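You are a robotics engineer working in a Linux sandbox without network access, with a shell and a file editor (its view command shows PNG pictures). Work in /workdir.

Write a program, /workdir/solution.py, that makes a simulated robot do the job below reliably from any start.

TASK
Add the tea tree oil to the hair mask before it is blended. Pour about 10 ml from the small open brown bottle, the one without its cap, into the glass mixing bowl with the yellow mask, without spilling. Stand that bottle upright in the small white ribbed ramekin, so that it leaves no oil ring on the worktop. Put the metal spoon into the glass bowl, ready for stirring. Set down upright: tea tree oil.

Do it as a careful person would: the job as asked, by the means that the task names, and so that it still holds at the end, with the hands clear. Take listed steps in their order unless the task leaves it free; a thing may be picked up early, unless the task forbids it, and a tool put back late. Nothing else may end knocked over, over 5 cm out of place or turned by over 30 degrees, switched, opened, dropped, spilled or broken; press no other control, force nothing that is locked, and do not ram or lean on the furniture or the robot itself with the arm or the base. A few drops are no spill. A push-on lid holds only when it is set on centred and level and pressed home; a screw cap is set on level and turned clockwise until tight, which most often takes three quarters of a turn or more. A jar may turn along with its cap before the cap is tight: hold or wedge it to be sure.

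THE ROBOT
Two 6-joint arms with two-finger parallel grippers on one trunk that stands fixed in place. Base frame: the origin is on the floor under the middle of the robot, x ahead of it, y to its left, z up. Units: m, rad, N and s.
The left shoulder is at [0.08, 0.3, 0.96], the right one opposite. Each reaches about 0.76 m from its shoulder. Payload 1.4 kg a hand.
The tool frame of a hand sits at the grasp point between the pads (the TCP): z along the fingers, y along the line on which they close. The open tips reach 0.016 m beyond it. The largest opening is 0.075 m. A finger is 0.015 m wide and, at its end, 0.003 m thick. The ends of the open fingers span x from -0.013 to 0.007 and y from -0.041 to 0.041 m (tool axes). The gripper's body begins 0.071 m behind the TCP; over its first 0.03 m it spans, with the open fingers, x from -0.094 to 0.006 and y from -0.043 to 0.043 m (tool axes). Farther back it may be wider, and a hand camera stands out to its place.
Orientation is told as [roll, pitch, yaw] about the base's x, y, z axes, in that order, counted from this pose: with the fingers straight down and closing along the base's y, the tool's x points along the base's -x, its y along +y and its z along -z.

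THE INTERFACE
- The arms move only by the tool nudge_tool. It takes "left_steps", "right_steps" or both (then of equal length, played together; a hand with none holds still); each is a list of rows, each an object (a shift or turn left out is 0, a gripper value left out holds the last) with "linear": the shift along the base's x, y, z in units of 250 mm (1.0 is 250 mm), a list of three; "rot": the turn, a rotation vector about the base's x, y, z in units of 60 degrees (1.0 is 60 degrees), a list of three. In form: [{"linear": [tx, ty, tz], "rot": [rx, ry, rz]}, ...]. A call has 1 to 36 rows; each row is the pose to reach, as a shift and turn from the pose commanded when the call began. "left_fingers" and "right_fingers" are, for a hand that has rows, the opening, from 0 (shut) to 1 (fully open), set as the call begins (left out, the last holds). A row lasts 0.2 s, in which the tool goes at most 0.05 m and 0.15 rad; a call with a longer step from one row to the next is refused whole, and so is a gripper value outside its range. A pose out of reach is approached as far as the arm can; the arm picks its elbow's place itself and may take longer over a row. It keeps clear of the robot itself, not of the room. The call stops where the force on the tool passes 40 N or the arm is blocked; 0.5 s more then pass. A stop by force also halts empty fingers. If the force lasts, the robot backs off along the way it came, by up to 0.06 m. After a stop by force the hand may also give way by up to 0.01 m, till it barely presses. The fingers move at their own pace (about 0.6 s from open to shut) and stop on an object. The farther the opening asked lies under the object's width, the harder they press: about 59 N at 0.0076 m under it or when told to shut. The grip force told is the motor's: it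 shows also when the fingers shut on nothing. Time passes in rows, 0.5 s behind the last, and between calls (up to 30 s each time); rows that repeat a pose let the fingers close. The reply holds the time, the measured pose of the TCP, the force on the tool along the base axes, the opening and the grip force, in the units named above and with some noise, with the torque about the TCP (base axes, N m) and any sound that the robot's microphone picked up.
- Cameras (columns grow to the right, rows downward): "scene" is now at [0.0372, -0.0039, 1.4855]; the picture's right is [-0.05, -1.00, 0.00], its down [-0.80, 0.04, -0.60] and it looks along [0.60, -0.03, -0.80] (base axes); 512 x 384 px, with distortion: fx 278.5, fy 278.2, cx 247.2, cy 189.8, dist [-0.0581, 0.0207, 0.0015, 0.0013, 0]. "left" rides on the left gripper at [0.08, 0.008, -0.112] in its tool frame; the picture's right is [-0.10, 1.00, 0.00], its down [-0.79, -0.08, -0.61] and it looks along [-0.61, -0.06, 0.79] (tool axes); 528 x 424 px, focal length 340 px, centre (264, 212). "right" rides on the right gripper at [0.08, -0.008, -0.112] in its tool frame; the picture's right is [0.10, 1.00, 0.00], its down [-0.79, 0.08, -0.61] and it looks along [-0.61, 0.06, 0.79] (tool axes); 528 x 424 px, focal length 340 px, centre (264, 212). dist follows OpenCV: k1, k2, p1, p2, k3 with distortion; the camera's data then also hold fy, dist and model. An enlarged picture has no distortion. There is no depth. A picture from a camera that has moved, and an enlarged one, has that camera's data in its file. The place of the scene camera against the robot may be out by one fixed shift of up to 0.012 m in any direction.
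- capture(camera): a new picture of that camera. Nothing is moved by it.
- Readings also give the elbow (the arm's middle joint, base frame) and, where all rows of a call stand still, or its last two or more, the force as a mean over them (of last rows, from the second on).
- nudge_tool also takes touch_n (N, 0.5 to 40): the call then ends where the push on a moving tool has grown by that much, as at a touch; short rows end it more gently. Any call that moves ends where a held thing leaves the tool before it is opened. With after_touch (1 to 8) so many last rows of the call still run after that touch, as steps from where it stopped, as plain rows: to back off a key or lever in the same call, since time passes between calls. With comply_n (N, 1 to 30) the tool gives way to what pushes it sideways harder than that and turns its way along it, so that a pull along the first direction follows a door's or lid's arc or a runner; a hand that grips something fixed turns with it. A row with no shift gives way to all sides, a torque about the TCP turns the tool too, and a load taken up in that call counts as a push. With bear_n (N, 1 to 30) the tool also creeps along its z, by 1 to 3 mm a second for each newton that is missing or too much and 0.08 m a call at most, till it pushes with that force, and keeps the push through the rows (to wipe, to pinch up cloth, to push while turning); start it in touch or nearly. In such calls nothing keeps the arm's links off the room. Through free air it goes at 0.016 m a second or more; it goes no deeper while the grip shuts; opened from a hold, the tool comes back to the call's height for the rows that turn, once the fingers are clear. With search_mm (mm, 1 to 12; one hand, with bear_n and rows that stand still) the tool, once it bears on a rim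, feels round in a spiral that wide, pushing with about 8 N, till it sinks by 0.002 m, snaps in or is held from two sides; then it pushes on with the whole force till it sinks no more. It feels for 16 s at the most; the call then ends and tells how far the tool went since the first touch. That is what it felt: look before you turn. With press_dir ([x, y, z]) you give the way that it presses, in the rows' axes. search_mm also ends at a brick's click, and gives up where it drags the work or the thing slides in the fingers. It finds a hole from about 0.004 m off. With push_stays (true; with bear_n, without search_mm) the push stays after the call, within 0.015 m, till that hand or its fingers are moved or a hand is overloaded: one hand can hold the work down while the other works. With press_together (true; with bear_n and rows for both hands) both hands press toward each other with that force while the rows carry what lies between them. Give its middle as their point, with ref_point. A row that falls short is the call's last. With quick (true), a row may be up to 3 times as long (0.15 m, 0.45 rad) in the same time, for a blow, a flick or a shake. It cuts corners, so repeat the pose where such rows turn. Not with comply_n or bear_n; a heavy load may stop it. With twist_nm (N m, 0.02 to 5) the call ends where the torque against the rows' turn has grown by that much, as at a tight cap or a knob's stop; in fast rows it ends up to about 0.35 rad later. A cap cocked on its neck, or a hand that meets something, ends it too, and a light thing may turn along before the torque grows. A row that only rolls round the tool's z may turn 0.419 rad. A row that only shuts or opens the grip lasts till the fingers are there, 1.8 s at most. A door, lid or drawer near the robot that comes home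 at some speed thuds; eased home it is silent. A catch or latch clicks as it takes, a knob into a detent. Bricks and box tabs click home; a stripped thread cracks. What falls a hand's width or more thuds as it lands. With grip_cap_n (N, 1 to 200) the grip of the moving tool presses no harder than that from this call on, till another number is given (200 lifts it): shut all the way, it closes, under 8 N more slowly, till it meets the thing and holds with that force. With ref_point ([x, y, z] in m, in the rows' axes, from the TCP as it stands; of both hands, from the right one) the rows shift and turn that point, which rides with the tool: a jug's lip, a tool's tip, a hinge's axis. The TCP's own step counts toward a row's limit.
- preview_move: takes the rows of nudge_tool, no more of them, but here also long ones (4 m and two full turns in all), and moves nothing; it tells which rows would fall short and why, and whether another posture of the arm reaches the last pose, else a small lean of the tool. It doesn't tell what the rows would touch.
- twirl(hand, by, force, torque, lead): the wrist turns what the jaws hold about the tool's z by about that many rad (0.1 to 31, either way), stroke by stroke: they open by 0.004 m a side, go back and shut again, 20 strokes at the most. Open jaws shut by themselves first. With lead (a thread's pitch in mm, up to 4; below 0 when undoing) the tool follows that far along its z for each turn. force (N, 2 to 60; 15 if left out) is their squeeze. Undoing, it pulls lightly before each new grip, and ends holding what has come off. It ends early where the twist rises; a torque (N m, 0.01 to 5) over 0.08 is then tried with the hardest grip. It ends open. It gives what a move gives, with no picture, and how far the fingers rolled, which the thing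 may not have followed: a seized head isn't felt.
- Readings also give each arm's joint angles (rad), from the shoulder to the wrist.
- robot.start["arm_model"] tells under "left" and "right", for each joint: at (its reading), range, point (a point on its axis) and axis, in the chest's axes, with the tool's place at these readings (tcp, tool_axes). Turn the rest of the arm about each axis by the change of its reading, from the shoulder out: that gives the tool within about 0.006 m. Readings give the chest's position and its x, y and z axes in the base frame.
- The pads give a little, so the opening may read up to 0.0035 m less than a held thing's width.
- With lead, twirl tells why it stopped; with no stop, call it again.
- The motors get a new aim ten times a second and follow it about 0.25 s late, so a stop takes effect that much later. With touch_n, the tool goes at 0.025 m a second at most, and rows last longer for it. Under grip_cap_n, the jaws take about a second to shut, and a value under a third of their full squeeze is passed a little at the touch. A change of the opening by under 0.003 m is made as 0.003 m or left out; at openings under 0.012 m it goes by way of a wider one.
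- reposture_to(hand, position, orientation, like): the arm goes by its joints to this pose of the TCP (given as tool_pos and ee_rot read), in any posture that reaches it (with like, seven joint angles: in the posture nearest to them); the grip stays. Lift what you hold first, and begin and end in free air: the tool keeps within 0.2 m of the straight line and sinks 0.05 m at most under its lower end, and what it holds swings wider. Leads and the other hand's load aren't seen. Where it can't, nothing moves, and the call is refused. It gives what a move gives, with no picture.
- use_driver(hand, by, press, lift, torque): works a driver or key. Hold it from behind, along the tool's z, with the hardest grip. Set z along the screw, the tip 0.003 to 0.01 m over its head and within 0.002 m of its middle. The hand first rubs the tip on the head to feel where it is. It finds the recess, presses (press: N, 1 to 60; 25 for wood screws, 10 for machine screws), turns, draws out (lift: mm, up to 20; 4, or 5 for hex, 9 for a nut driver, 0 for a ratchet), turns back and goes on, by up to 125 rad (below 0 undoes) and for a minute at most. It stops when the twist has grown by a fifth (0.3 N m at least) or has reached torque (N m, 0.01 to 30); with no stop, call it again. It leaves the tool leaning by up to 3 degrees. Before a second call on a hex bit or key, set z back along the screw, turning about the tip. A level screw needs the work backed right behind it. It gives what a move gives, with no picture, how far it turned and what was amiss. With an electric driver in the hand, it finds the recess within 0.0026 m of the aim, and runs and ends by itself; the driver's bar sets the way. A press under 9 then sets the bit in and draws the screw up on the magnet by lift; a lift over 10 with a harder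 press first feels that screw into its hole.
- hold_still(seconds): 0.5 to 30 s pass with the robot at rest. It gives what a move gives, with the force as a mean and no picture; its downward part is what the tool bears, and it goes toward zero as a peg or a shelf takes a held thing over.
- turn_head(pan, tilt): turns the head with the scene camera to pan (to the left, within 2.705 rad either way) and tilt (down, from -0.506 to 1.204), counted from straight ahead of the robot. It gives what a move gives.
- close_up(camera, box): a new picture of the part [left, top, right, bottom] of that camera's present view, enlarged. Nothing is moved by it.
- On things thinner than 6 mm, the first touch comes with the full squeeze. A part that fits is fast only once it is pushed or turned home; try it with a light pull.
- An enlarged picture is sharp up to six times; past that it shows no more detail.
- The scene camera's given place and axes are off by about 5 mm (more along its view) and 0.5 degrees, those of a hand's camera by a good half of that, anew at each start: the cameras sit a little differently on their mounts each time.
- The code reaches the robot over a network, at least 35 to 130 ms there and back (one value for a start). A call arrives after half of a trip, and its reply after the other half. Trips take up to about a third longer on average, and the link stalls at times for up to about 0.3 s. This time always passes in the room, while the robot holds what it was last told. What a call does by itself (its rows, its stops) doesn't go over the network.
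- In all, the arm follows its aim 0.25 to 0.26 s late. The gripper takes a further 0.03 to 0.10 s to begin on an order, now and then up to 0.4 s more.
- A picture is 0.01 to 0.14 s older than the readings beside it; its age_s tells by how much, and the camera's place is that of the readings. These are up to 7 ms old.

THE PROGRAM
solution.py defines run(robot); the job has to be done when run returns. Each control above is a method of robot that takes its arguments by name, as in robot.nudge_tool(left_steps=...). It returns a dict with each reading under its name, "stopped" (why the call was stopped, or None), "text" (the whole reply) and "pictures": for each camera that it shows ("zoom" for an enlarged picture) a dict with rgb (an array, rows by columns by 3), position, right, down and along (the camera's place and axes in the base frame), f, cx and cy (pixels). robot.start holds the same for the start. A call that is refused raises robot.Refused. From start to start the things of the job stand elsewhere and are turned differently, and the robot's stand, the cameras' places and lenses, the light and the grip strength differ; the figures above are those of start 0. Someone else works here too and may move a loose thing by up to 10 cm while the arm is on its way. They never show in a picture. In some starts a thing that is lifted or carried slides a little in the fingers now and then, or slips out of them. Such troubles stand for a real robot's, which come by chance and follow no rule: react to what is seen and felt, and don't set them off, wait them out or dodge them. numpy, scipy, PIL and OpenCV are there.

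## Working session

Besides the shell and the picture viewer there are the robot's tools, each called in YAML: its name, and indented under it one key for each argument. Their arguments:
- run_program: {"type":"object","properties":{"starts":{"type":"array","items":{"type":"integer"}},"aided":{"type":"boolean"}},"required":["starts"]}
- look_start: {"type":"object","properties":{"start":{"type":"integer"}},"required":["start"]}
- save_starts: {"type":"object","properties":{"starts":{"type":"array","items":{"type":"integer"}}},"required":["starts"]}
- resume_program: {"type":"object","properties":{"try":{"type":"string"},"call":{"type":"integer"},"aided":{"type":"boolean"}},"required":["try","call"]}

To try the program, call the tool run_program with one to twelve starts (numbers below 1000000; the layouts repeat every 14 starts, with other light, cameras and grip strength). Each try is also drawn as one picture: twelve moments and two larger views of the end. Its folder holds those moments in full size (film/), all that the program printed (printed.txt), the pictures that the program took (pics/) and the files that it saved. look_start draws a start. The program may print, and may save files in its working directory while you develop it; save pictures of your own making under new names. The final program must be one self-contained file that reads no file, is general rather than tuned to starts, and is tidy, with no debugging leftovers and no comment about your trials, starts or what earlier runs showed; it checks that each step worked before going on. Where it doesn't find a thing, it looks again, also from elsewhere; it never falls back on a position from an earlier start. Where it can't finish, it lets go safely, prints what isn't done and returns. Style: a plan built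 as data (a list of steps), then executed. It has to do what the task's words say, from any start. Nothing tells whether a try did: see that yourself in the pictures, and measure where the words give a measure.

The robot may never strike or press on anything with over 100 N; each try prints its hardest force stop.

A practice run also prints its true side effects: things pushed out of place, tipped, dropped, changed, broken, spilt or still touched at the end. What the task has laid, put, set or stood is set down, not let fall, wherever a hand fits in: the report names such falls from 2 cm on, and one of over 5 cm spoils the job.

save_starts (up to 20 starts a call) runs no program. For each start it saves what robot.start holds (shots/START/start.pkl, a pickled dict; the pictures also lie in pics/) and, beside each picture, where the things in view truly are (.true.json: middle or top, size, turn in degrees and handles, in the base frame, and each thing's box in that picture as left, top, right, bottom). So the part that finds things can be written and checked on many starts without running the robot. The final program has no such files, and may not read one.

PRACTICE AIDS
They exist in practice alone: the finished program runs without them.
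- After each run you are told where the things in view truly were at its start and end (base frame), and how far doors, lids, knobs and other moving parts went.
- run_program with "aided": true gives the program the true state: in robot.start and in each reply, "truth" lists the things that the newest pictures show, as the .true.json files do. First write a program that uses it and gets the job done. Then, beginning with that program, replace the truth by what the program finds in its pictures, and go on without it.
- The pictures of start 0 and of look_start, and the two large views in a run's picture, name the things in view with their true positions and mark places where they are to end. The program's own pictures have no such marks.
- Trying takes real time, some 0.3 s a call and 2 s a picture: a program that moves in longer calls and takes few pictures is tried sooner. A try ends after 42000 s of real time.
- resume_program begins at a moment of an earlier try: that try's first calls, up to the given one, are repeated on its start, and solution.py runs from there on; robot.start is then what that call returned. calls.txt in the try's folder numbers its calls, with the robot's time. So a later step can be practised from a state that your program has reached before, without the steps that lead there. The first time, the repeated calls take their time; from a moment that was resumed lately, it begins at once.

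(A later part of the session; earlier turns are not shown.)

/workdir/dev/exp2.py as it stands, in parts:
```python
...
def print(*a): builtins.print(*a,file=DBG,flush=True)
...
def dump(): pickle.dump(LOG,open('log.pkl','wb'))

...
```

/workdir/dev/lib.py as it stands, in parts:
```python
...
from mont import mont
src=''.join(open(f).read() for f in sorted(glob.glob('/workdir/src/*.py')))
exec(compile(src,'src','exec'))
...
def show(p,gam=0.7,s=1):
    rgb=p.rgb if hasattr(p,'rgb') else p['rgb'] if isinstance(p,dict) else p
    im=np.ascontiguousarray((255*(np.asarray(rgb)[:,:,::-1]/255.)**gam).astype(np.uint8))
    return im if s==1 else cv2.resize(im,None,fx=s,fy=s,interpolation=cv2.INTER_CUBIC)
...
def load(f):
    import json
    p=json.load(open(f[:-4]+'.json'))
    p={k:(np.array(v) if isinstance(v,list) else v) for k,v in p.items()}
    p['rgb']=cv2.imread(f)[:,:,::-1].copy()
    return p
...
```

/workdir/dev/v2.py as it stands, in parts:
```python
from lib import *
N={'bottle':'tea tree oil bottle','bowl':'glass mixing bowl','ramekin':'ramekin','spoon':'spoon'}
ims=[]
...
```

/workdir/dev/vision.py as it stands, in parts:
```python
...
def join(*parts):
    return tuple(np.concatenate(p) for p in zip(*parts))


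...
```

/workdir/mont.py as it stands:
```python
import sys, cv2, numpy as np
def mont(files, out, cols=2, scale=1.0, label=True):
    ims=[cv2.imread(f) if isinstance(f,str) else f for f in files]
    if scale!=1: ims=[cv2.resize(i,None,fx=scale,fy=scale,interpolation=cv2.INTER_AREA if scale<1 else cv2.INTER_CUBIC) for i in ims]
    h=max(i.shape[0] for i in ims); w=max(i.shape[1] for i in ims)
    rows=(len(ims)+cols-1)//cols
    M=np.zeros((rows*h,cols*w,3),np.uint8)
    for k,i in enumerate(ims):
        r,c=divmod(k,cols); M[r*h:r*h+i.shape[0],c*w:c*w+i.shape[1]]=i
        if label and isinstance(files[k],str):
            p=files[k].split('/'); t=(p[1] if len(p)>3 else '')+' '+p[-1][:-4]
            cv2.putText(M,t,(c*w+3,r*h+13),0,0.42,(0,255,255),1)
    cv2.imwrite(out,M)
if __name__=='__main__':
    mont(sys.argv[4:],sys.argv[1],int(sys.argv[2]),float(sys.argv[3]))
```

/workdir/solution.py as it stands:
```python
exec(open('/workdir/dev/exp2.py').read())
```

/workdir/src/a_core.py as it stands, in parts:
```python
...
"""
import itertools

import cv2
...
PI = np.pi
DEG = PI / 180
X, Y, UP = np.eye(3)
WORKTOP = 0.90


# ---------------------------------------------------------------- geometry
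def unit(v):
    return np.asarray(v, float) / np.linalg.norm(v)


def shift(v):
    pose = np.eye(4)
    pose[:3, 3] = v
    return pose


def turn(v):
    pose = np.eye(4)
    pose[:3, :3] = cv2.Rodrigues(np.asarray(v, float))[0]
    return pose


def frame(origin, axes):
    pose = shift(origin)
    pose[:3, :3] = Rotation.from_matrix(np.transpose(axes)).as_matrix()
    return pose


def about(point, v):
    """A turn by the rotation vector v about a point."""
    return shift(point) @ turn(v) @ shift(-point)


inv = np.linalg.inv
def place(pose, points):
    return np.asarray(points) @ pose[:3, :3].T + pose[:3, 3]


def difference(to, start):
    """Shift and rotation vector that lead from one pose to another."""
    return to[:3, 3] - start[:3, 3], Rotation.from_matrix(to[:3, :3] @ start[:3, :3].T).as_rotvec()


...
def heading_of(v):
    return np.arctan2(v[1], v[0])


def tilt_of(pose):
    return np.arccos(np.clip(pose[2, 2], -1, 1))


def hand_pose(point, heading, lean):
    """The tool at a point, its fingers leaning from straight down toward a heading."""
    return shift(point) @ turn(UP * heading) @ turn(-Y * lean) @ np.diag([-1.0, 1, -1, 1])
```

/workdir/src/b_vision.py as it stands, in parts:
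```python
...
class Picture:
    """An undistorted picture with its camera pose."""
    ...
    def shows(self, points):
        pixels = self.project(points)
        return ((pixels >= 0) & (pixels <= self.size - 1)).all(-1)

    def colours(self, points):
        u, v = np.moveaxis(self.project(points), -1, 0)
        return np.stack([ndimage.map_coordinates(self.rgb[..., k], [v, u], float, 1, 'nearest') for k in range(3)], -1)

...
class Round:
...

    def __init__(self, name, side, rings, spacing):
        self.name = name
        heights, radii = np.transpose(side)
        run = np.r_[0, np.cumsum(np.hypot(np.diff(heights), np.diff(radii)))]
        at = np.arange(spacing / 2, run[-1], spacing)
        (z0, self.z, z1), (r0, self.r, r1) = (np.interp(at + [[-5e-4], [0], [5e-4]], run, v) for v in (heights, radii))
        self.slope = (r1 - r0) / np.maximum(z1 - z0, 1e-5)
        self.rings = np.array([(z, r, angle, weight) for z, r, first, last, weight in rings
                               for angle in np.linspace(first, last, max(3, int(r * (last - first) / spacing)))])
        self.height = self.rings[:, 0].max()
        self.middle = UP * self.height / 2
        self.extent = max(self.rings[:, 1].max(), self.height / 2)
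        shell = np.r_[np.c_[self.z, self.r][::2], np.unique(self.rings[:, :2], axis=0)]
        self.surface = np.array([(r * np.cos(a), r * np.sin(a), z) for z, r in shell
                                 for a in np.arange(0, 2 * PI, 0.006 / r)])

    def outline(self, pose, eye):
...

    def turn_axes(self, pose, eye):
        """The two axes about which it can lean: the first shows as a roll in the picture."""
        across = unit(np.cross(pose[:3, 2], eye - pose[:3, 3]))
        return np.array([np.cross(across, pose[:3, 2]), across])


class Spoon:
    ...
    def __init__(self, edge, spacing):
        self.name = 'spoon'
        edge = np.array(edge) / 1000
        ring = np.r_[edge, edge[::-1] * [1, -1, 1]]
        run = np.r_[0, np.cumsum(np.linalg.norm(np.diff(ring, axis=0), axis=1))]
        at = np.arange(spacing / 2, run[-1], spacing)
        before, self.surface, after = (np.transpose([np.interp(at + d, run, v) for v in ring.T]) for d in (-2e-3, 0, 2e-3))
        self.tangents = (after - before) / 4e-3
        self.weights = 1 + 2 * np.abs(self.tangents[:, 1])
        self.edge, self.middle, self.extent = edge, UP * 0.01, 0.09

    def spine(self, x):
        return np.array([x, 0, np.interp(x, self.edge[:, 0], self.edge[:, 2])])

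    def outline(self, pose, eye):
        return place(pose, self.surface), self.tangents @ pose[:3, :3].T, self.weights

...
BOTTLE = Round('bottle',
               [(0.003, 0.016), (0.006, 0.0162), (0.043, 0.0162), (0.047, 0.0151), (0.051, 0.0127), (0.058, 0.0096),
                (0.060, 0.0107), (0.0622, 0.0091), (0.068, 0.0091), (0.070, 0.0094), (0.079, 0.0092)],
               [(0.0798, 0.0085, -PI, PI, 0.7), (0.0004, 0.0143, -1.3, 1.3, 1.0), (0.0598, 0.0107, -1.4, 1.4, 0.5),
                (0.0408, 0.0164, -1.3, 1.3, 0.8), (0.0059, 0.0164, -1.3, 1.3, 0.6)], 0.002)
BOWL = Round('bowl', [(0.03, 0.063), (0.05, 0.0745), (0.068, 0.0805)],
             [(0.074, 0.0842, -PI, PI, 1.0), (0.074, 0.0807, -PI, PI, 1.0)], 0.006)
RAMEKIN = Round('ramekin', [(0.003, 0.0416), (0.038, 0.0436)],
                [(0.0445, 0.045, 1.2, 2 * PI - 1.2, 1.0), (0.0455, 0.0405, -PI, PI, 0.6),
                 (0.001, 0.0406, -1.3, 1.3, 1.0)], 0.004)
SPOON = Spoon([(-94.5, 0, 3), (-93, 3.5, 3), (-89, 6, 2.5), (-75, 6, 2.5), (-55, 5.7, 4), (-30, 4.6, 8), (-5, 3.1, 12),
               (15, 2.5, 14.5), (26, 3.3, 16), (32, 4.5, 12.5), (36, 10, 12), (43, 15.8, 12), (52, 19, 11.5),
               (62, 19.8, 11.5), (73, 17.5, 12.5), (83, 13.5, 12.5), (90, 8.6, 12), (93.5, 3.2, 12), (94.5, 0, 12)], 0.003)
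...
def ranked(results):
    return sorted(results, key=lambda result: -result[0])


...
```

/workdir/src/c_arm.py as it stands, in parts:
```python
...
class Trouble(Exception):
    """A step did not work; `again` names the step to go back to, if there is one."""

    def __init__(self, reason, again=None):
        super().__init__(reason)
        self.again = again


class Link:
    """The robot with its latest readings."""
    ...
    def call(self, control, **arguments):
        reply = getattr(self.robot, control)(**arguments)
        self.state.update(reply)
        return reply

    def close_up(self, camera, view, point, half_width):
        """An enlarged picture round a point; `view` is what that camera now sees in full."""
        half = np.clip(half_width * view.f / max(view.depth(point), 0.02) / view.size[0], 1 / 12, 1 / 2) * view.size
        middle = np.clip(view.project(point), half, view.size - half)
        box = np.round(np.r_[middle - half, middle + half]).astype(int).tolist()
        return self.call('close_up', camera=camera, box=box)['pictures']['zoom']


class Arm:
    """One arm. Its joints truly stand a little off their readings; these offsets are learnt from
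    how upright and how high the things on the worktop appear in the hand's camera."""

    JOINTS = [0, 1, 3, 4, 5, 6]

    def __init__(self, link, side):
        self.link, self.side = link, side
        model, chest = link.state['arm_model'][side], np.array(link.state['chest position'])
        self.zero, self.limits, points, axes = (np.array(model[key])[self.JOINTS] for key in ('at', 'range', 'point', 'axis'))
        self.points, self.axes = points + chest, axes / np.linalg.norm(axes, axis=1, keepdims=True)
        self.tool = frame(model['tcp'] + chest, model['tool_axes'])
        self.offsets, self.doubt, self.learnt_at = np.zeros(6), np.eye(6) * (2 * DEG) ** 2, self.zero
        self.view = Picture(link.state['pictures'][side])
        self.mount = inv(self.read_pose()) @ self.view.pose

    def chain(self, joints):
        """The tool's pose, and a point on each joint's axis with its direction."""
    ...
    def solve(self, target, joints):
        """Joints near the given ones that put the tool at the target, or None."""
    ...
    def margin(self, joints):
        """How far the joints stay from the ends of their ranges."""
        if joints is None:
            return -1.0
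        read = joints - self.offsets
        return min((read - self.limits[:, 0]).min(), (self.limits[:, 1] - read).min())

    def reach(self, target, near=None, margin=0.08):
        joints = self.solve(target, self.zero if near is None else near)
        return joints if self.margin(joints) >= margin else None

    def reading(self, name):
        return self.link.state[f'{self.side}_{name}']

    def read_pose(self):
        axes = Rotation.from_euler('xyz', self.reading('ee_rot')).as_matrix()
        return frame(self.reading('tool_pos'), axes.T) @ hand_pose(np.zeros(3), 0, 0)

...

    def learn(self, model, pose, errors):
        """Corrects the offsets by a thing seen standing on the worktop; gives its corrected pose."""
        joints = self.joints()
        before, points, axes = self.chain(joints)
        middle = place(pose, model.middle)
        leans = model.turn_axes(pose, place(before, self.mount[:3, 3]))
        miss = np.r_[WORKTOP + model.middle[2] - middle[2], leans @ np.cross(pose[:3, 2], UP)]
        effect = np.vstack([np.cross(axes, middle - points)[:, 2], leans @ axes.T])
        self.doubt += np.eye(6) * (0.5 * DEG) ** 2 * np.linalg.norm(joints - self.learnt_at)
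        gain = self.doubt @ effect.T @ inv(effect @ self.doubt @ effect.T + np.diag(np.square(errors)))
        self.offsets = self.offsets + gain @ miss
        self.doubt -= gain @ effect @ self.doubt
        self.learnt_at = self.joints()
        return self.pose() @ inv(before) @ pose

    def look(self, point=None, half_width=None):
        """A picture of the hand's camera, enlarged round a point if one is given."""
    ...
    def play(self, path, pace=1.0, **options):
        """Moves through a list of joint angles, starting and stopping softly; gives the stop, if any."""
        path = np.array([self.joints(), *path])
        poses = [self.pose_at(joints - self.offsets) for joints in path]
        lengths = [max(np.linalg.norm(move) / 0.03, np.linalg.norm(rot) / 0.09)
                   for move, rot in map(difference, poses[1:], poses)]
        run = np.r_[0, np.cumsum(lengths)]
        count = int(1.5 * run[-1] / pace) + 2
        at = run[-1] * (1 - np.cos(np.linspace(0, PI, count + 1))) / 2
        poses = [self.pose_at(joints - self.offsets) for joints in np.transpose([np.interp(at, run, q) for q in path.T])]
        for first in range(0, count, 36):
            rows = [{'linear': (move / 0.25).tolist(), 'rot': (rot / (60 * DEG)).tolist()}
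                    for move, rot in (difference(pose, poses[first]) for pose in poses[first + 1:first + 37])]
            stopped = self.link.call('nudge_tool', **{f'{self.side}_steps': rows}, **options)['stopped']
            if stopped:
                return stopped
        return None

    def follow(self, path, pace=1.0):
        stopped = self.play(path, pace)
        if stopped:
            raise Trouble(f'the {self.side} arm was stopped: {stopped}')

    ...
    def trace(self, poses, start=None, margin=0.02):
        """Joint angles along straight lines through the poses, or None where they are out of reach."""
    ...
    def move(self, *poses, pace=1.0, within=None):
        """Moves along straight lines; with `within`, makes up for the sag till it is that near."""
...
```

View /workdir/tmp/a.png

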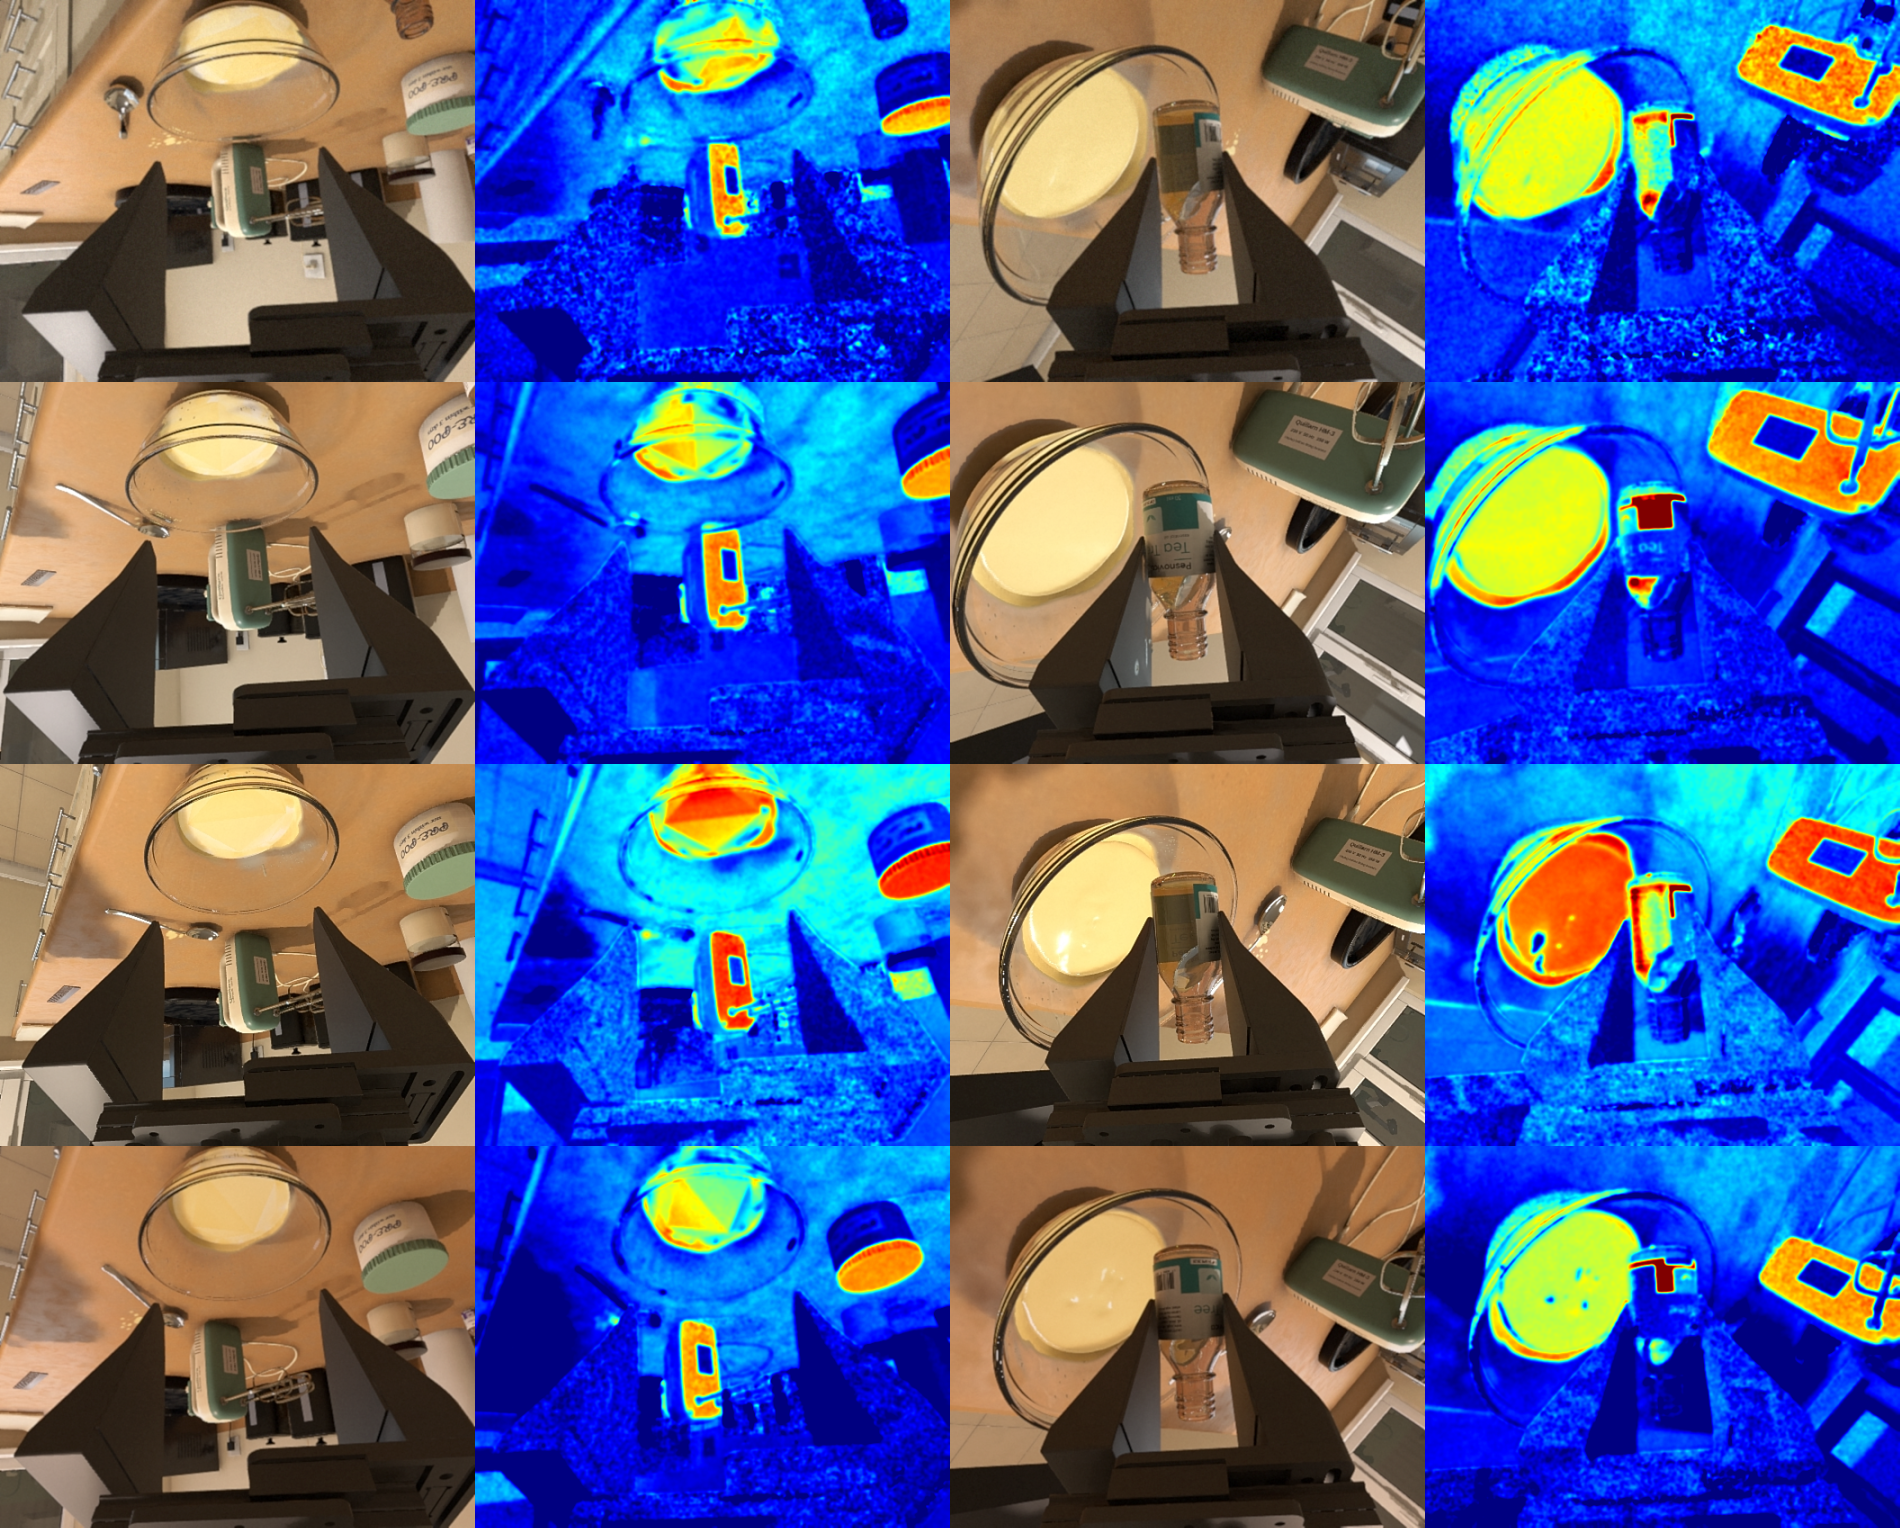

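```bash
cd /workdir; python3 - <<'E'
s=open('src/c_arm.py').read()
s=s.replace('''    """A step did not work; `again` names the step to go back to, if there is one."""

    def __init__(self, reason, again=None):
        super().__init__(reason)
        self.again = again
''','''    """A step did not work."""
''')
s=s.replace('''class Arm:
''','''def hand_shape(opening):
    """Points on the fingers, the gripper's body and its camera, in the tool frame."""
    fingers = [(x, side * (opening / 2 + 0.0065 - 0.22 * z), z) for z in np.linspace(0.016, -0.06, 6)
               for x in np.linspace(0.007, z - 0.027, 3) for side in (-1, 1)]
    body = itertools.product(np.linspace(0.006, -0.094, 5), np.linspace(-0.043, 0.043, 5), (-0.071, -0.105, -0.14))
    camera = itertools.product((0.04, 0.074, 0.1), (-0.022, 0, 0.022), (-0.108, -0.134))
    return np.array([*fingers, *body, *camera])


class Arm:
''')
s=s.replace('''        self.mount = inv(self.read_pose()) @ self.view.pose
''','''        self.mount = inv(self.read_pose()) @ self.view.pose
        self.load = self.held = self.taken_at = self.grip_width = None
''')
s=s.replace("def learn(self, model, pose, errors):","def learn(self, model, pose):").replace("np.square(errors)","np.square(model.errors)")
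s=s.replace('''            stopped = self.link.call('nudge_tool', **{f'{self.side}_steps': rows}, **options)['stopped']
''','''            stopped = self.link.call('nudge_tool', **{f'{self.side}_steps': rows}, **options)['stopped']
            self.check_grip()
''')
s=s.rstrip()+'''

    def check_grip(self):
        if self.load and self.reading('opening') < 0.45 * self.grip_width:
            name, self.load = self.load.name, None
            raise Trouble(f'the {name} slipped out of the fingers')

    def grip(self, model, pose, widths, force):
        """Shuts the fingers on a thing, which they centre between them."""
        held = inv(self.pose()) @ pose
        width = self.fingers(0, force)
        if not widths[0] < width < widths[1]:
            self.fingers(widths[1] + 0.02)
            raise Trouble(f'the fingers missed the {model.name}')
        self.load, self.grip_width, self.taken_at = model, width, self.pose()
        self.held = shift(-Y * place(held, model.middle)[1]) @ held

    def release(self, opening):
        self.load = None
        self.fingers(opening)

    def lower(self, depth):
        """Goes straight down till it feels a support; tells whether it did."""
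        path = self.trace([shift(-UP * depth) @ self.pose()])
        if path is None:
            raise Trouble(f'the {self.side} arm cannot reach down')
        return bool(self.play(path, 0.08, touch_n=4))

    def bearing(self, point):
        return heading_of(point - self.points[0])

    def high(self, pose):
        """The pose, raised as needed for the hand and its load to pass over the things on the worktop."""
        points = hand_shape(0.075)
        if self.load:
            points = np.r_[points, place(self.held, self.load.surface)]
        return shift(UP * max(SAFE_HEIGHT - place(pose, points)[:, 2].min(), 0)) @ pose

    def rise(self):
        """Goes straight up to a safe height, leaning the hand outward if the wrist needs it."""
        pose = self.pose()
        if self.high(pose)[2, 3] < pose[2, 3] + 0.008:
            return
        inward = np.cross(direction(self.bearing(pose[:3, 3])), UP)
        for lean in (0, 0.1, 0.2, 0.35, 0.5, -0.15, -0.3):
            path = self.trace([self.high(about(pose[:3, 3], inward * lean) @ pose)], margin=-0.01)
            if path:
                return self.follow(path, 0.7)
        raise Trouble(f'the {self.side} arm cannot rise')

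    def travel(self, target, pace=0.8):
        goal = self.reach(target, margin=0.02)
        if goal is None:
            raise Trouble(f'a pose is out of reach of the {self.side} arm')
        if np.abs(goal - self.joints()).max() > 0.05:
            self.rise()
            self.follow(self.swing(goal), pace)

    def park(self):
        """Goes out of the scene camera's sight."""
        outward = 1 if self.side == 'left' else -1
        self.travel(hand_pose([0.26, 0.6 * outward, 1.13], 0.98 * outward, 0.7))

    def face(self, point, distance, row):
        """Goes where its camera sees a point from as far above as it can, `row` off its axis."""
        for lean in np.arange(0.3, 1.2, 0.05):
            pose = hand_pose(np.zeros(3), self.bearing(point), lean)
            pose = self.high(shift(point - place(pose @ self.mount, distance * unit([0, row, 1]))) @ pose)
            if self.reach(pose, margin=0.15) is not None:
                return self.travel(pose)
        raise Trouble(f'the {self.side} hand cannot get a view')

    def ease(self, poses):
        """How far from their ends the joints stay at all these poses, up to what is ample."""
        least, joints = 0.3, self.zero
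        for pose in poses:
            joints = self.solve(pose, joints)
            least = min(least, self.margin(joints))
            if least < 0:
                return -1.0
        return least


'''
open('src/c_arm.py','w').write(s)
s=open('src/a_core.py').read()
s=s.replace("WORKTOP = 0.90\n","WORKTOP = 0.90\nSAFE_HEIGHT = WORKTOP + 0.105\n").replace("import itertools\n","import collections\nimport itertools\n")
s=s.replace('''def tilt_of(''','''def direction(heading):
    return np.array([np.cos(heading), np.sin(heading), 0])


def tilt_of(''')
open('src/a_core.py','w').write(s)
s=open('src/b_vision.py').read()
s=s.replace('''def __init__(self, name, side, rings, spacing):
        self.name = name''','''def __init__(self, name, side, rings, spacing, errors):
        self.name, self.errors = name, errors''')
s=s.replace("self.name = 'spoon'","self.name, self.errors = 'spoon', (0.004, PI, 5 * DEG)")
s=s.replace("0.6)], 0.002)","0.6)],\n               0.002, (0.002, 0.5 * DEG, 2.5 * DEG))").replace("1.0)], 0.006)","1.0)], 0.006, (0.004, 1.5 * DEG, 3 * DEG))").replace("1.0)], 0.004)","1.0)], 0.004, (0.002, DEG, DEG))")
s=s.replace('''    def turn_axes(self, pose, eye):
        """The two axes''','''    def level(self, pose):
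        return shift(place(pose, self.middle) - self.middle)

    def turn_axes(self, pose, eye):
        """The two axes''')
s=s.replace('''    def turn_axes(self, pose, eye):
        """The axes of its''','''    def level(self, pose):
        return shift(pose[:3, 3]) @ turn(UP * heading_of(pose[:3, 0]))

    def turn_axes(self, pose, eye):
        """The axes of its''')
open('src/b_vision.py','w').write(s)
E
cat > src/e_oil.py <<'E'
# ---------------------------------------------------------------- the oil and the mask

LEVELS = np.arange(0.015, 0.057, 0.00025)
LABEL_TOP = 0.041
ML_PER_RAD = 1.2 / DEG


def level_evidence(picture, pose):
    """For each of LEVELS, how well the bottle's front shows oil below it and none above."""
    front = unit(place(inv(pose), picture.eye) * [1, 1, 0])
    across = np.linspace(-0.9, 0.9, 110)[:, None]
    around = across * np.cross(UP, front) + np.sqrt(1 - across ** 2) * front
    points = LEVELS[:, None, None] * UP + np.interp(LEVELS, BOTTLE.z, BOTTLE.r)[:, None, None] * around
    tints = tint(ndimage.uniform_filter(picture.colours(place(pose, points)), (3, 9, 1)))
    warm, green, _ = np.moveaxis(tints - np.median(tints[LEVELS > 0.052], (0, 1)), -1, 0)
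    oil = np.where(warm > -0.25, np.clip(green / 0.06 - 1, -1, 1), -1)
    beside_label = ndimage.uniform_filter1d(np.cumsum(oil * (LEVELS < LABEL_TOP)[:, None], 0), 9, 1)
    return (np.maximum(beside_label, 0).sum(1) + np.cumsum(oil.sum(1) * (LEVELS >= LABEL_TOP))) * 0.065


def oil_volume(evidence):
    """The millilitres in the bottle, or None where no level stands out."""
    usable = LEVELS > 0.021
    level = LEVELS[usable][evidence[usable].argmax()]
    if level < 0.0225 or evidence[usable].max() - evidence[usable & (np.abs(LEVELS - level) > 0.003)].max() < 11:
        return None
    return np.interp(level, [0.003, 0.043, 0.047, 0.049, 0.052, 0.057], [0, 25.7, 28.1, 29.1, 30.2, 31.3])


def tilt_that_leaves(volume):
    return 77 * DEG + (25.7 - volume) / ML_PER_RAD


def mask_offset(picture, bowl, step=0.004):
    """How far the yellow mask appears from where it should lie in the bowl."""
    offsets = np.stack(np.broadcast_arrays(np.arange(-40, 41)[:, None] * step, np.arange(-40, 41) * step, 0), -1)
    points = bowl[:3, 3] + UP * 0.025 + offsets
    red, green, blue = np.moveaxis(picture.colours(points), -1, 0)
    seen = picture.shows(points) & (red > 90)
    yellow = (green > 0.8 * red) & (blue < 0.86 * green) & (green > 130)
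    distance = np.linalg.norm(offsets, axis=-1)
    disc = (distance < 0.052)[26:-26, 26:-26]
    support = ndimage.convolve(seen * (2.0 * yellow - 1), disc / disc.sum(), mode='constant') - distance
    return offsets.reshape(-1, 3)[support.argmax()]


E
cat > src/f_job.py <<'E'
# ---------------------------------------------------------------- the job

DOSE, FIRST_DOSE, DOSE_SLACK = 10.0, 7.5, 0.7
READY_TILT = 58 * DEG
RAMEKIN_FLOOR = 0.011
GAUGE_POINT = np.array([0.38, 0, 1.03])
HEAD_POSES = [(0.0, 0.88), (0.25, 0.8), (-0.25, 0.8), (0.0, 1.0)]


def best(options, what):
    """The option with the highest worth, of (worth, option) pairs; a worth under -1 is out of reach."""
    worth, option = ranked(options)[0]
    if worth < -1:
        raise Trouble(f'there is no way to {what}')
    return option


def bottle_grasp(bottle, heading, back=0.0, up=0.0, lean=55 * DEG):
    return hand_pose(bottle[:3, 3] - (0.011 + back) * direction(heading) + UP * (0.034 + up), heading, lean)


def pouring_bottle(bowl, way, tilt):
    """The bottle tilted with its mouth over the bowl, rolled so that the oil passes beside the fingers."""
    heading, roll, offset = way
    early = max(70 * DEG - tilt, 0)
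    mouth = bowl[:3, 3] + offset + UP * (0.125 + 0.05 * early)
    return shift(mouth) @ turn(UP * heading) @ turn(Y * tilt) @ turn(UP * (roll + 1.2 * early)) @ shift(-UP * BOTTLE.height)


def spoon_grasp(flip, lean):
    """The tool in the spoon's frame, astride the handle with its tips on the worktop."""
    return hand_pose([-0.01, 0, 0.016 * np.cos(lean) + max(0.007 * np.sin(lean), -0.013 * np.sin(lean))], flip, lean)


def spoon_path(bowl, heading, held):
    """The tool's poses with the spoon over the bowl, and with its head on the bottom and its handle on the rim."""
    tip = bowl[:3, 3] + 0.025 * direction(heading) + UP * 0.010
    laid = shift(tip) @ turn(UP * heading) @ turn(Y * 35 * DEG) @ shift(-SPOON.spine(0.0945)) @ inv(held)
    leads_with_head = held[0, 0] < 0
    if leads_with_head:
        return shift(UP * 0.07) @ about(laid[:3, 3], np.cross(direction(heading), UP) * 25 * DEG) @ laid, laid
    return shift(UP * 0.09) @ laid, laid


class Job:
    def __init__(self, robot):
        self.link = Link(robot)
        self.left, self.right = Arm(self.link, 'left'), Arm(self.link, 'right')
        self.places, self.clutter, self.scene = {}, np.empty((0, 3)), None
        self.stock = self.last_tilt = None
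        self.poured = 0.0
        self.bottle_stands = self.spoon_lies = self.checked = False

    # ------------------------------------------------------------ looking

    def scene_fit(self, model, guess):
        picture = Picture(self.link.close_up('scene', self.scene, place(guess, model.middle), model.extent + 0.045))
        return fit(picture, model, guess, 0.012, (0.96, 0.98, 1, 1.02, 1.04), free_turns=int(model is SPOON))

    def survey(self, *models):
        """Finds things with the scene camera, turning the head till all have been seen."""
        self.left.park()
        self.right.park()
        self.places = {}
        for pan, tilt in HEAD_POSES:
            self.link.call('turn_head', pan=pan, tilt=tilt)
            self.scene = Picture(self.link.call('capture', camera='scene')['pictures']['scene'])
            plan = PlanView([Picture(self.link.close_up('scene', self.scene, np.array([0.53, y, WORKTOP]), 0.28))
                             for y in (0.27, -0.35, -0.04)])
            for model in [model for model in models if model not in self.places]:
                fits = []
                for guess in plan.candidates(model):
                    if plan.likeness(model, guess) > 0.5 and not any(score > 0.62 for score, _ in fits):
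                        fits.append(self.scene_fit(model, guess))
                if fits and ranked(fits)[0][0] > 0.5:
                    self.places[model] = ranked(fits)[0][1]
            if len(self.places) == len(models):
                self.clutter = plan.clutter(self.places)
                self.places = {model: shift(UP * (WORKTOP - pose[2, 3])) @ pose for model, pose in self.places.items()}
                return
        raise Trouble('not found: ' + ', '.join(model.name for model in models if model not in self.places))

    def sight(self, arm, model, wide=False):
        """Places a thing anew with a hand's camera."""
        guess = self.places[model]
        if wide:
            picture = arm.look()
            score, pose = fit(picture, model, guess, 0.05, np.linspace(0.88, 1.12, 5),
                              np.array([-4, 0, 4]) * DEG, np.array([-5, 0, 5]) * DEG)
        else:
            picture = arm.look(place(guess, model.middle), 2.2 * model.extent)
            score, pose = fit(picture, model, guess, 0.015, (0.96, 1, 1.04))
        points, _, weights = model.outline(pose, picture.eye)
        shown = np.average(picture.shows(points), weights=weights)
        if score < 0.35 * max(shown, 0.5):
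            raise Trouble(f'the {model.name} is no longer where it was')
        if shown > 0.85:
            pose = arm.learn(model, pose)
        self.places[model] = model.level(pose)
        return self.places[model]

    def visit(self, arm, model):
        """Looks at a thing from above with a hand's camera."""
        distance, row = (0.31, -0.44) if arm.load else (0.17 + 1.6 * model.extent, -0.3)
        arm.face(place(self.places[model], model.middle), distance + 0.05 * (model is BOWL), row)
        return self.sight(arm, model, wide=True)

    def check_bowl(self, arm):
        if np.linalg.norm(mask_offset(arm.look(), self.places[BOWL])) > 0.022:
            raise Trouble('the bowl is no longer where it was')

    def worth(self, arm, poses, opening, ignoring=None):
        """How well the hand reaches these poses, and how much room it has there."""
        ease = arm.ease(poses)
        if ease < 0.05:
            return -2.0
        points = [place(pose, model.surface) for model, pose in self.places.items() if model not in (ignoring, arm.load)]
        hand = np.concatenate([place(pose, hand_shape(opening)) for pose in poses])
        gaps, _ = spatial.cKDTree(np.concatenate([self.clutter, *points]), balanced_tree=False).query(hand, distance_upper_bound=0.035)
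        return ease - 10 * np.linalg.norm(np.maximum(0.035 - gaps, 0), 4)

    def best_heading(self, arm, point, poses_at, opening, model):
        bearing = arm.bearing(point)
        return best([(self.worth(arm, poses_at(bearing + off), opening, model) - 0.1 * abs(off), bearing + off)
                     for off in np.arange(-60, 61, 7.5) * DEG], f'get at the {model.name}')

    # ------------------------------------------------------------ the bottle

    def take_bottle(self):
        arm = self.left
        self.survey(BOTTLE, BOWL, RAMEKIN)
        arm.fingers(0.064)
        for model in (RAMEKIN, BOWL, BOTTLE):
            bottle = self.visit(arm, model)
        stages = [(0.03, 0.085, 42 * DEG), (0.04, 0.035), ()]
        heading = self.best_heading(arm, bottle[:3, 3], lambda h: [bottle_grasp(bottle, h, *stage) for stage in stages],
                                    0.064, BOTTLE)
        for stage in stages:
            arm.move(bottle_grasp(bottle, heading, *stage), pace=0.5, within=None if stage else 0.003)
            bottle = self.sight(arm, BOTTLE)
        arm.move(bottle_grasp(bottle, heading), pace=0.4, within=0.002)
        arm.grip(BOTTLE, bottle @ turn(UP * heading), (0.026, 0.036), 40)
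        arm.move(shift(UP * 0.02) @ arm.pose(), pace=0.3)
        arm.rise()
        self.check_hold()

    def check_hold(self):
        """Sees how the bottle sits in the fingers; gives the picture and the bottle's pose in it."""
        arm = self.left
        guess = arm.pose() @ arm.held
        picture = arm.look(place(guess, BOTTLE.middle), 0.07)
        score, pose = fit(picture, BOTTLE, guess, 0.015, (0.96, 0.98, 1, 1.02, 1.04), free_turns=1)
        if score < 0.3:
            raise Trouble('the bottle is not seen in the fingers')
        moved = place(inv(arm.pose()) @ pose, BOTTLE.middle) - place(arm.held, BOTTLE.middle)
        arm.held = shift(moved * [1, 0, 1]) @ arm.held
        return picture, pose

    def gauge(self):
        """The millilitres in the bottle, or None. The other hand looks from behind the label if need be."""
        self.left.travel(shift(GAUGE_POINT) @ turn(UP * -100 * DEG) @ inv(self.left.held), 0.7)
        self.link.call('hold_still', seconds=1)
        evidence = level_evidence(*self.check_hold())
        for heading in np.array([57, 98, 78]) * DEG:
            if oil_volume(evidence) is not None:
                break
            pose = hand_pose(np.zeros(3), heading, 60 * DEG)
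            lens = GAUGE_POINT + UP * 0.035 - 0.23 * direction(heading)
            self.right.travel(shift(lens - place(pose, self.right.mount[:3, 3])) @ pose, 1.0)
            picture = self.right.look(GAUGE_POINT + BOTTLE.middle, 0.08)
            score, pose = fit(picture, BOTTLE, shift(GAUGE_POINT), 0.04, np.arange(0.84, 1.17, 0.02),
                              np.arange(-6, 7, 2) * DEG, free_turns=1)
            if score > 0.35:
                evidence = evidence + level_evidence(picture, pose)
        self.right.park()
        return oil_volume(evidence)

    def read_stock(self):
        self.stock = self.gauge()
        if self.stock is None:
            raise Trouble('the level of the oil cannot be seen')

    def pouring_way(self, steepest):
        arm, bowl = self.left, self.places[BOWL]
        bearing = arm.bearing(bowl[:3, 3])
        options = []
        for swing, roll, near in itertools.product(range(70, 141, 10), (50, 56, 62), (0.012, 0.035)):
            way = (bearing - swing * DEG, roll * DEG, -near * direction(bearing))
            poses = [pouring_bottle(bowl, way, tilt) @ inv(arm.held) for tilt in (READY_TILT, 70 * DEG, steepest)]
            options.append((self.worth(arm, poses, 0.032) - (roll - 50) / 100 - 3 * near, way))
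        return best(options, 'pour into the bowl')

    def tip(self, way, tilt):
        """Tilts the bottle over the bowl till no more runs out, and back; notes the tilt reached."""
        arm = self.left

        def poses(first, last):
            return [pouring_bottle(self.places[BOWL], way, t) @ inv(arm.held) for t in np.linspace(first, last, 5)]

        arm.travel(poses(READY_TILT, tilt)[0], 0.7)
        self.check_bowl(arm)
        try:
            arm.move(*poses(READY_TILT, tilt - 3 * DEG), pace=0.5)
            arm.move(poses(READY_TILT, tilt)[-1], pace=0.15)
            self.link.call('hold_still', seconds=3)
        finally:
            self.last_tilt = tilt_of(arm.pose() @ arm.held)
            arm.move(*poses(self.last_tilt, READY_TILT), pace=0.7)
            self.link.call('hold_still', seconds=1.5)

    def pour(self):
        """Pours short of the dose at first, then tops up by what the level in the bottle shows."""
        if BOWL not in self.places:
            self.survey(BOWL, RAMEKIN)
            self.visit(self.left, BOWL)
        way = self.pouring_way(tilt_that_leaves(self.stock - DOSE) + 4 * DEG)
        for _ in range(5):
            aim = DOSE if self.poured > 1 else FIRST_DOSE
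            if self.last_tilt is None:
                tilt = tilt_that_leaves(self.stock - aim)
            else:
                tilt = self.last_tilt + min((aim - self.poured) / ML_PER_RAD, 5 * DEG)
            self.tip(way, tilt)
            left = self.gauge()
            self.poured = aim if left is None else self.stock - left
            if self.dosed():
                return
        raise Trouble(f'only {self.poured:.1f} ml have run out')

    def dosed(self):
        return self.poured > DOSE - DOSE_SLACK

    def stand_bottle(self):
        arm = self.left
        if RAMEKIN not in self.places:
            self.survey(BOWL, RAMEKIN)
        ramekin = self.visit(arm, RAMEKIN)
        self.check_hold()

        def tool(heading, back, up):
            foot = self.places[RAMEKIN][:3, 3] - back * direction(heading) + UP * (RAMEKIN_FLOOR + up)
            return shift(foot) @ turn(UP * heading) @ inv(arm.held)

        stages = [(0.07, 0.085), (0.005, 0.055)]
        heading = self.best_heading(arm, ramekin[:3, 3], lambda h: [tool(h, *stage) for stage in stages + [(0.005, 0)]],
                                    0.05, RAMEKIN)
        for stage in stages:
            arm.move(tool(heading, *stage), pace=0.5)
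            self.sight(arm, RAMEKIN)
        arm.move(tool(heading, 0.005, 0.008), pace=0.3, within=0.003)
        arm.look()
        arm.lower(0.015)
        arm.release(0.05)
        arm.move(shift(UP * 0.04 - 0.04 * direction(heading)) @ arm.pose(), pace=0.4)
        arm.look()
        self.bottle_stands = True

    # ------------------------------------------------------------ the spoon

    def laying_options(self, held):
        arm, bowl = self.right, self.places[BOWL]
        ahead = arm.bearing(bowl[:3, 3]) + (0 if held[0, 0] < 0 else PI)
        return [(self.worth(arm, spoon_path(bowl, ahead + off, held), 0.025, SPOON) - 0.05 * abs(off - 0.3), ahead + off)
                for off in np.arange(-90, 91, 22.5) * DEG]

    def take_spoon(self):
        arm = self.right
        self.survey(SPOON, BOWL, RAMEKIN)
        arm.fingers(0.035)
        for model in (BOWL, SPOON):
            spoon = self.visit(arm, model)
        options = []
        for flip, lean in [(0, 45), (0, 35), (0, 25), (0, 15), (PI, 15), (PI, 5), (PI, -5)]:
            grasp = spoon_grasp(flip, lean * DEG)
            worth = self.worth(arm, [spoon @ grasp, shift(UP * 0.06) @ spoon @ grasp], 0.035, SPOON)
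            options.append((worth + ranked(self.laying_options(inv(grasp)))[0][0] + lean / 1000, grasp))
        grasp = best(options, 'move the spoon')
        for up in (0.06, 0.015):
            arm.move(shift(UP * up) @ spoon @ grasp, pace=0.5, within=0.004)
            spoon = self.sight(arm, SPOON)
        arm.move(shift(UP * 0.007) @ spoon @ grasp, pace=0.3, within=0.002)
        arm.lower(0.014)
        arm.look()
        arm.grip(SPOON, arm.pose() @ inv(grasp), (0.002, 0.012), 25)
        arm.move(shift(UP * 0.02) @ arm.pose(), pace=0.3)
        arm.rise()
        arm.look()

    def lay_spoon(self):
        arm = self.right
        if BOWL not in self.places:
            self.survey(BOWL, RAMEKIN)
        bowl = self.visit(arm, BOWL)
        over, laid = spoon_path(bowl, best(self.laying_options(arm.held), 'lay the spoon in the bowl'), arm.held)
        arm.travel(over, 0.7)
        self.check_bowl(arm)
        arm.move(shift(UP * 0.015) @ laid, pace=0.4, within=0.003)
        self.check_bowl(arm)
        arm.move(laid, pace=0.15)
        arm.look()
        arm.release(0.025)
        arm.move(shift(UP * 0.025) @ arm.pose(), over, pace=0.4)
        arm.look()
        self.spoon_lies = True

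    # ------------------------------------------------------------ the end

    def check(self):
        self.survey(BOWL, RAMEKIN)
        self.checked = True

    def withdraw(self):
        """Takes both hands out of the way and forgets where things were."""
        self.places = {}
        for arm in (self.left, self.right):
            arm.park()

    def let_go(self):
        """Sets what is still held down where it was taken."""
        for arm in (self.left, self.right):
            if arm.load:
                arm.travel(arm.high(arm.taken_at), 0.6)
                arm.move(shift(UP * 0.01) @ arm.taken_at, pace=0.3)
                arm.lower(0.015)
                arm.release(arm.grip_width + 0.025)
            arm.park()


Step = collections.namedtuple('Step', 'text action done')

PLAN = [
    Step('pick up the open bottle', Job.take_bottle, lambda job: job.left.load or job.bottle_stands),
    Step('read the level of the oil', Job.read_stock, lambda job: job.stock is not None),
    Step('pour 10 ml into the bowl', Job.pour, Job.dosed),
    Step('stand the bottle in the ramekin', Job.stand_bottle, lambda job: job.bottle_stands),
    Step('pick up the spoon', Job.take_spoon, lambda job: job.right.load or job.spoon_lies),
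    Step('lay the spoon in the bowl', Job.lay_spoon, lambda job: job.spoon_lies),
    Step('check the result with the hands clear', Job.check, lambda job: job.checked),
]
ATTEMPTS = 4


def run(robot):
    job = Job(robot)
    failures = collections.Counter()

    def open_steps():
        return [step for step in PLAN if not step.done(job)]

    def attempt(text, action):
        try:
            action(job)
            return True
        except (Trouble, robot.Refused) as trouble:
            print(f'Could not {text}: {trouble}.')
            failures[text] += 1
            return False

    while open_steps() and max(failures.values(), default=0) < ATTEMPTS:
        step = open_steps()[0]
        if not attempt(step.text, step.action):
            attempt('withdraw', Job.withdraw)
    if open_steps():
        attempt('let go', Job.let_go)
        print('Not done: ' + '; '.join(step.text for step in open_steps()) + '.')
    else:
        print(f'Done: about {job.poured:.1f} ml poured, the bottle stands in the ramekin, the spoon lies in the bowl.')
E
cat > dev/tail.py <<'E'


# ================= dev instrumentation
import pickle, time, traceback, builtins
np.set_printoptions(precision=1,suppress=True,linewidth=190)
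_DBG=open('dbg.txt','w'); _LOG=[]; _T={}; _N=[0]; _J=[]; _FITS=[]
_NAMES={'bottle':'tea tree oil bottle','bowl':'glass mixing bowl','ramekin':'ramekin','spoon':'spoon'}
def dbg(*a): builtins.print('[%d]'%_N[0],*a,file=_DBG,flush=True)
_call=Link.call
def _lcall(self,c,**k):
    r=_call(self,c,**k); _N[0]+=1
    if 'reach' in r['text']: dbg('!!',[l[:150] for l in r['text'].split('\n') if 'reach' in l])
    if r.get('stopped'): dbg('stopped',r['stopped'])
    for l in r['text'].split('\n'):
        if 'sound' in l or 'heard' in l: dbg('SOUND',l[:150])
    if 'truth' in r:
        for t in r['truth']:
            o=_T.get(t['name'])
            if o and 'size' in t and np.linalg.norm(np.subtract(o['centre'],t['centre']))>0.004 and o['foot_top_z'][0]<0.903 and t['foot_top_z'][0]<0.903: dbg('MOVED',t['name'],o['centre'],t['centre'],o['yaw'],t['yaw'])
            _T[t['name']]=t
    j=_J[0] if _J else None
    _LOG.append((c,k,r,j and dict(off=(j.left.offsets.copy(),j.right.offsets.copy()),held=(j.left.held,j.right.held),places={m.name:p for m,p in j.places.items()})))
    return r
Link.call=_lcall
_init=Job.__init__
def _jinit(self,robot):
    _init(self,robot); _J.append(self); _LOG.append(('start',{},robot.start,None))
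    _T.update({t['name']:t for t in robot.start.get('truth',[])})
Job.__init__=_jinit
_fit=fit
def fit(picture,model,guess,*a,**k):
    s,p=_fit(picture,model,guess,*a,**k)
    o=model.outline(p,picture.eye); t=_T.get(_NAMES.get(model.name))
    mid=place(p,model.middle)
    dbg('  fit',model.name,'%.2f shown %.2f'%(s,np.average(picture.shows(o[0]),weights=o[2])),'d',(mid-place(guess,model.middle))*1000,'rot',difference(p,guess)[1]/DEG,*(('err',(mid-t['centre'])*1000,'tilt',t['tilt']) if t else ()))
    _FITS.append((_N[0],model.name,picture.pose,guess,p,s))
    return s,p
def _wrap(cls,name,show):
    f=getattr(cls,name)
    def g(self,*a,**k):
        r=f(self,*a,**k); dbg(name,show(self,a,r)); return r
    setattr(cls,name,g)
_ov=oil_volume
def oil_volume(e):
    u=LEVELS>0.021; l=LEVELS[u][e[u].argmax()]
    dbg('  level %.1f conf %.1f'%(l*1000,e[u].max()-e[u&(np.abs(LEVELS-l)>0.003)].max()),_ov(e)); return _ov(e)
_mo=mask_offset
def mask_offset(*a):
    r=_mo(*a); dbg('  mask',r*1000); return r
_best=best
def best(o,w):
    x=ranked(o)[0]; dbg('  best',w,'%.2f'%x[0],np.round(x[1]/DEG) if np.ndim(x[1][0] if isinstance(x[1],tuple) else x[1])==0 and not isinstance(x[1],tuple) else ([round(x[1][0]/DEG),round(x[1][1]/DEG),x[1][2]*1000] if isinstance(x[1],tuple) else np.round(x[1][:3,2],2).tolist())); return _best(o,w)
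_wrap(Job,'tip',lambda s,a,r:'aim %.1f got %.1f'%(a[1]/DEG,s.last_tilt/DEG))
_wrap(Arm,'fingers',lambda s,a,r:(s.side,a,r))
_wrap(Arm,'lower',lambda s,a,r:(r,np.round(s.pose()[:3,3],4).tolist(),s.reading('ft_force')))
_wrap(Arm,'learn',lambda s,a,r:(s.side,s.offsets/DEG))
def _step(st):
    def f(job):
        dbg('STEP',st.text,'t=%.0f'%job.link.state['t'])
        try: st.action(job)
        except Exception as e: dbg('TROUBLE',repr(e),[(x.name,x.lineno) for x in traceback.extract_tb(e.__traceback__)][1:]); raise
    return st._replace(action=f)
PLAN=[_step(s) for s in PLAN]
_run=run
def run(robot):
    try: _run(robot)
    finally: pickle.dump(_LOG,open('log.pkl','wb')); pickle.dump(_FITS,open('fits.pkl','wb'))
E
cat > build.sh <<'E'
cd /workdir
python3 - "$@" <<'P'
import glob,sys
s='\n\n\n'.join(open(f).read().strip('\n') for f in sorted(glob.glob('src/*.py')))+'\n'
if 'clean' not in sys.argv: s+=open('dev/tail.py').read()
open('solution.py','w').write(s); compile(s,'s','exec'); print(len(s.split('\n')),'lines')
P
E
sed -i "s/^src=''.join/src='\\\\n'.join/" dev/lib.py; sh build.sh; df -h /workdir | tail -1; du -sh runs
```

```text
1112 lines
/dev/vda        252G  2.0G   80G   3% /
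475M	runs
```

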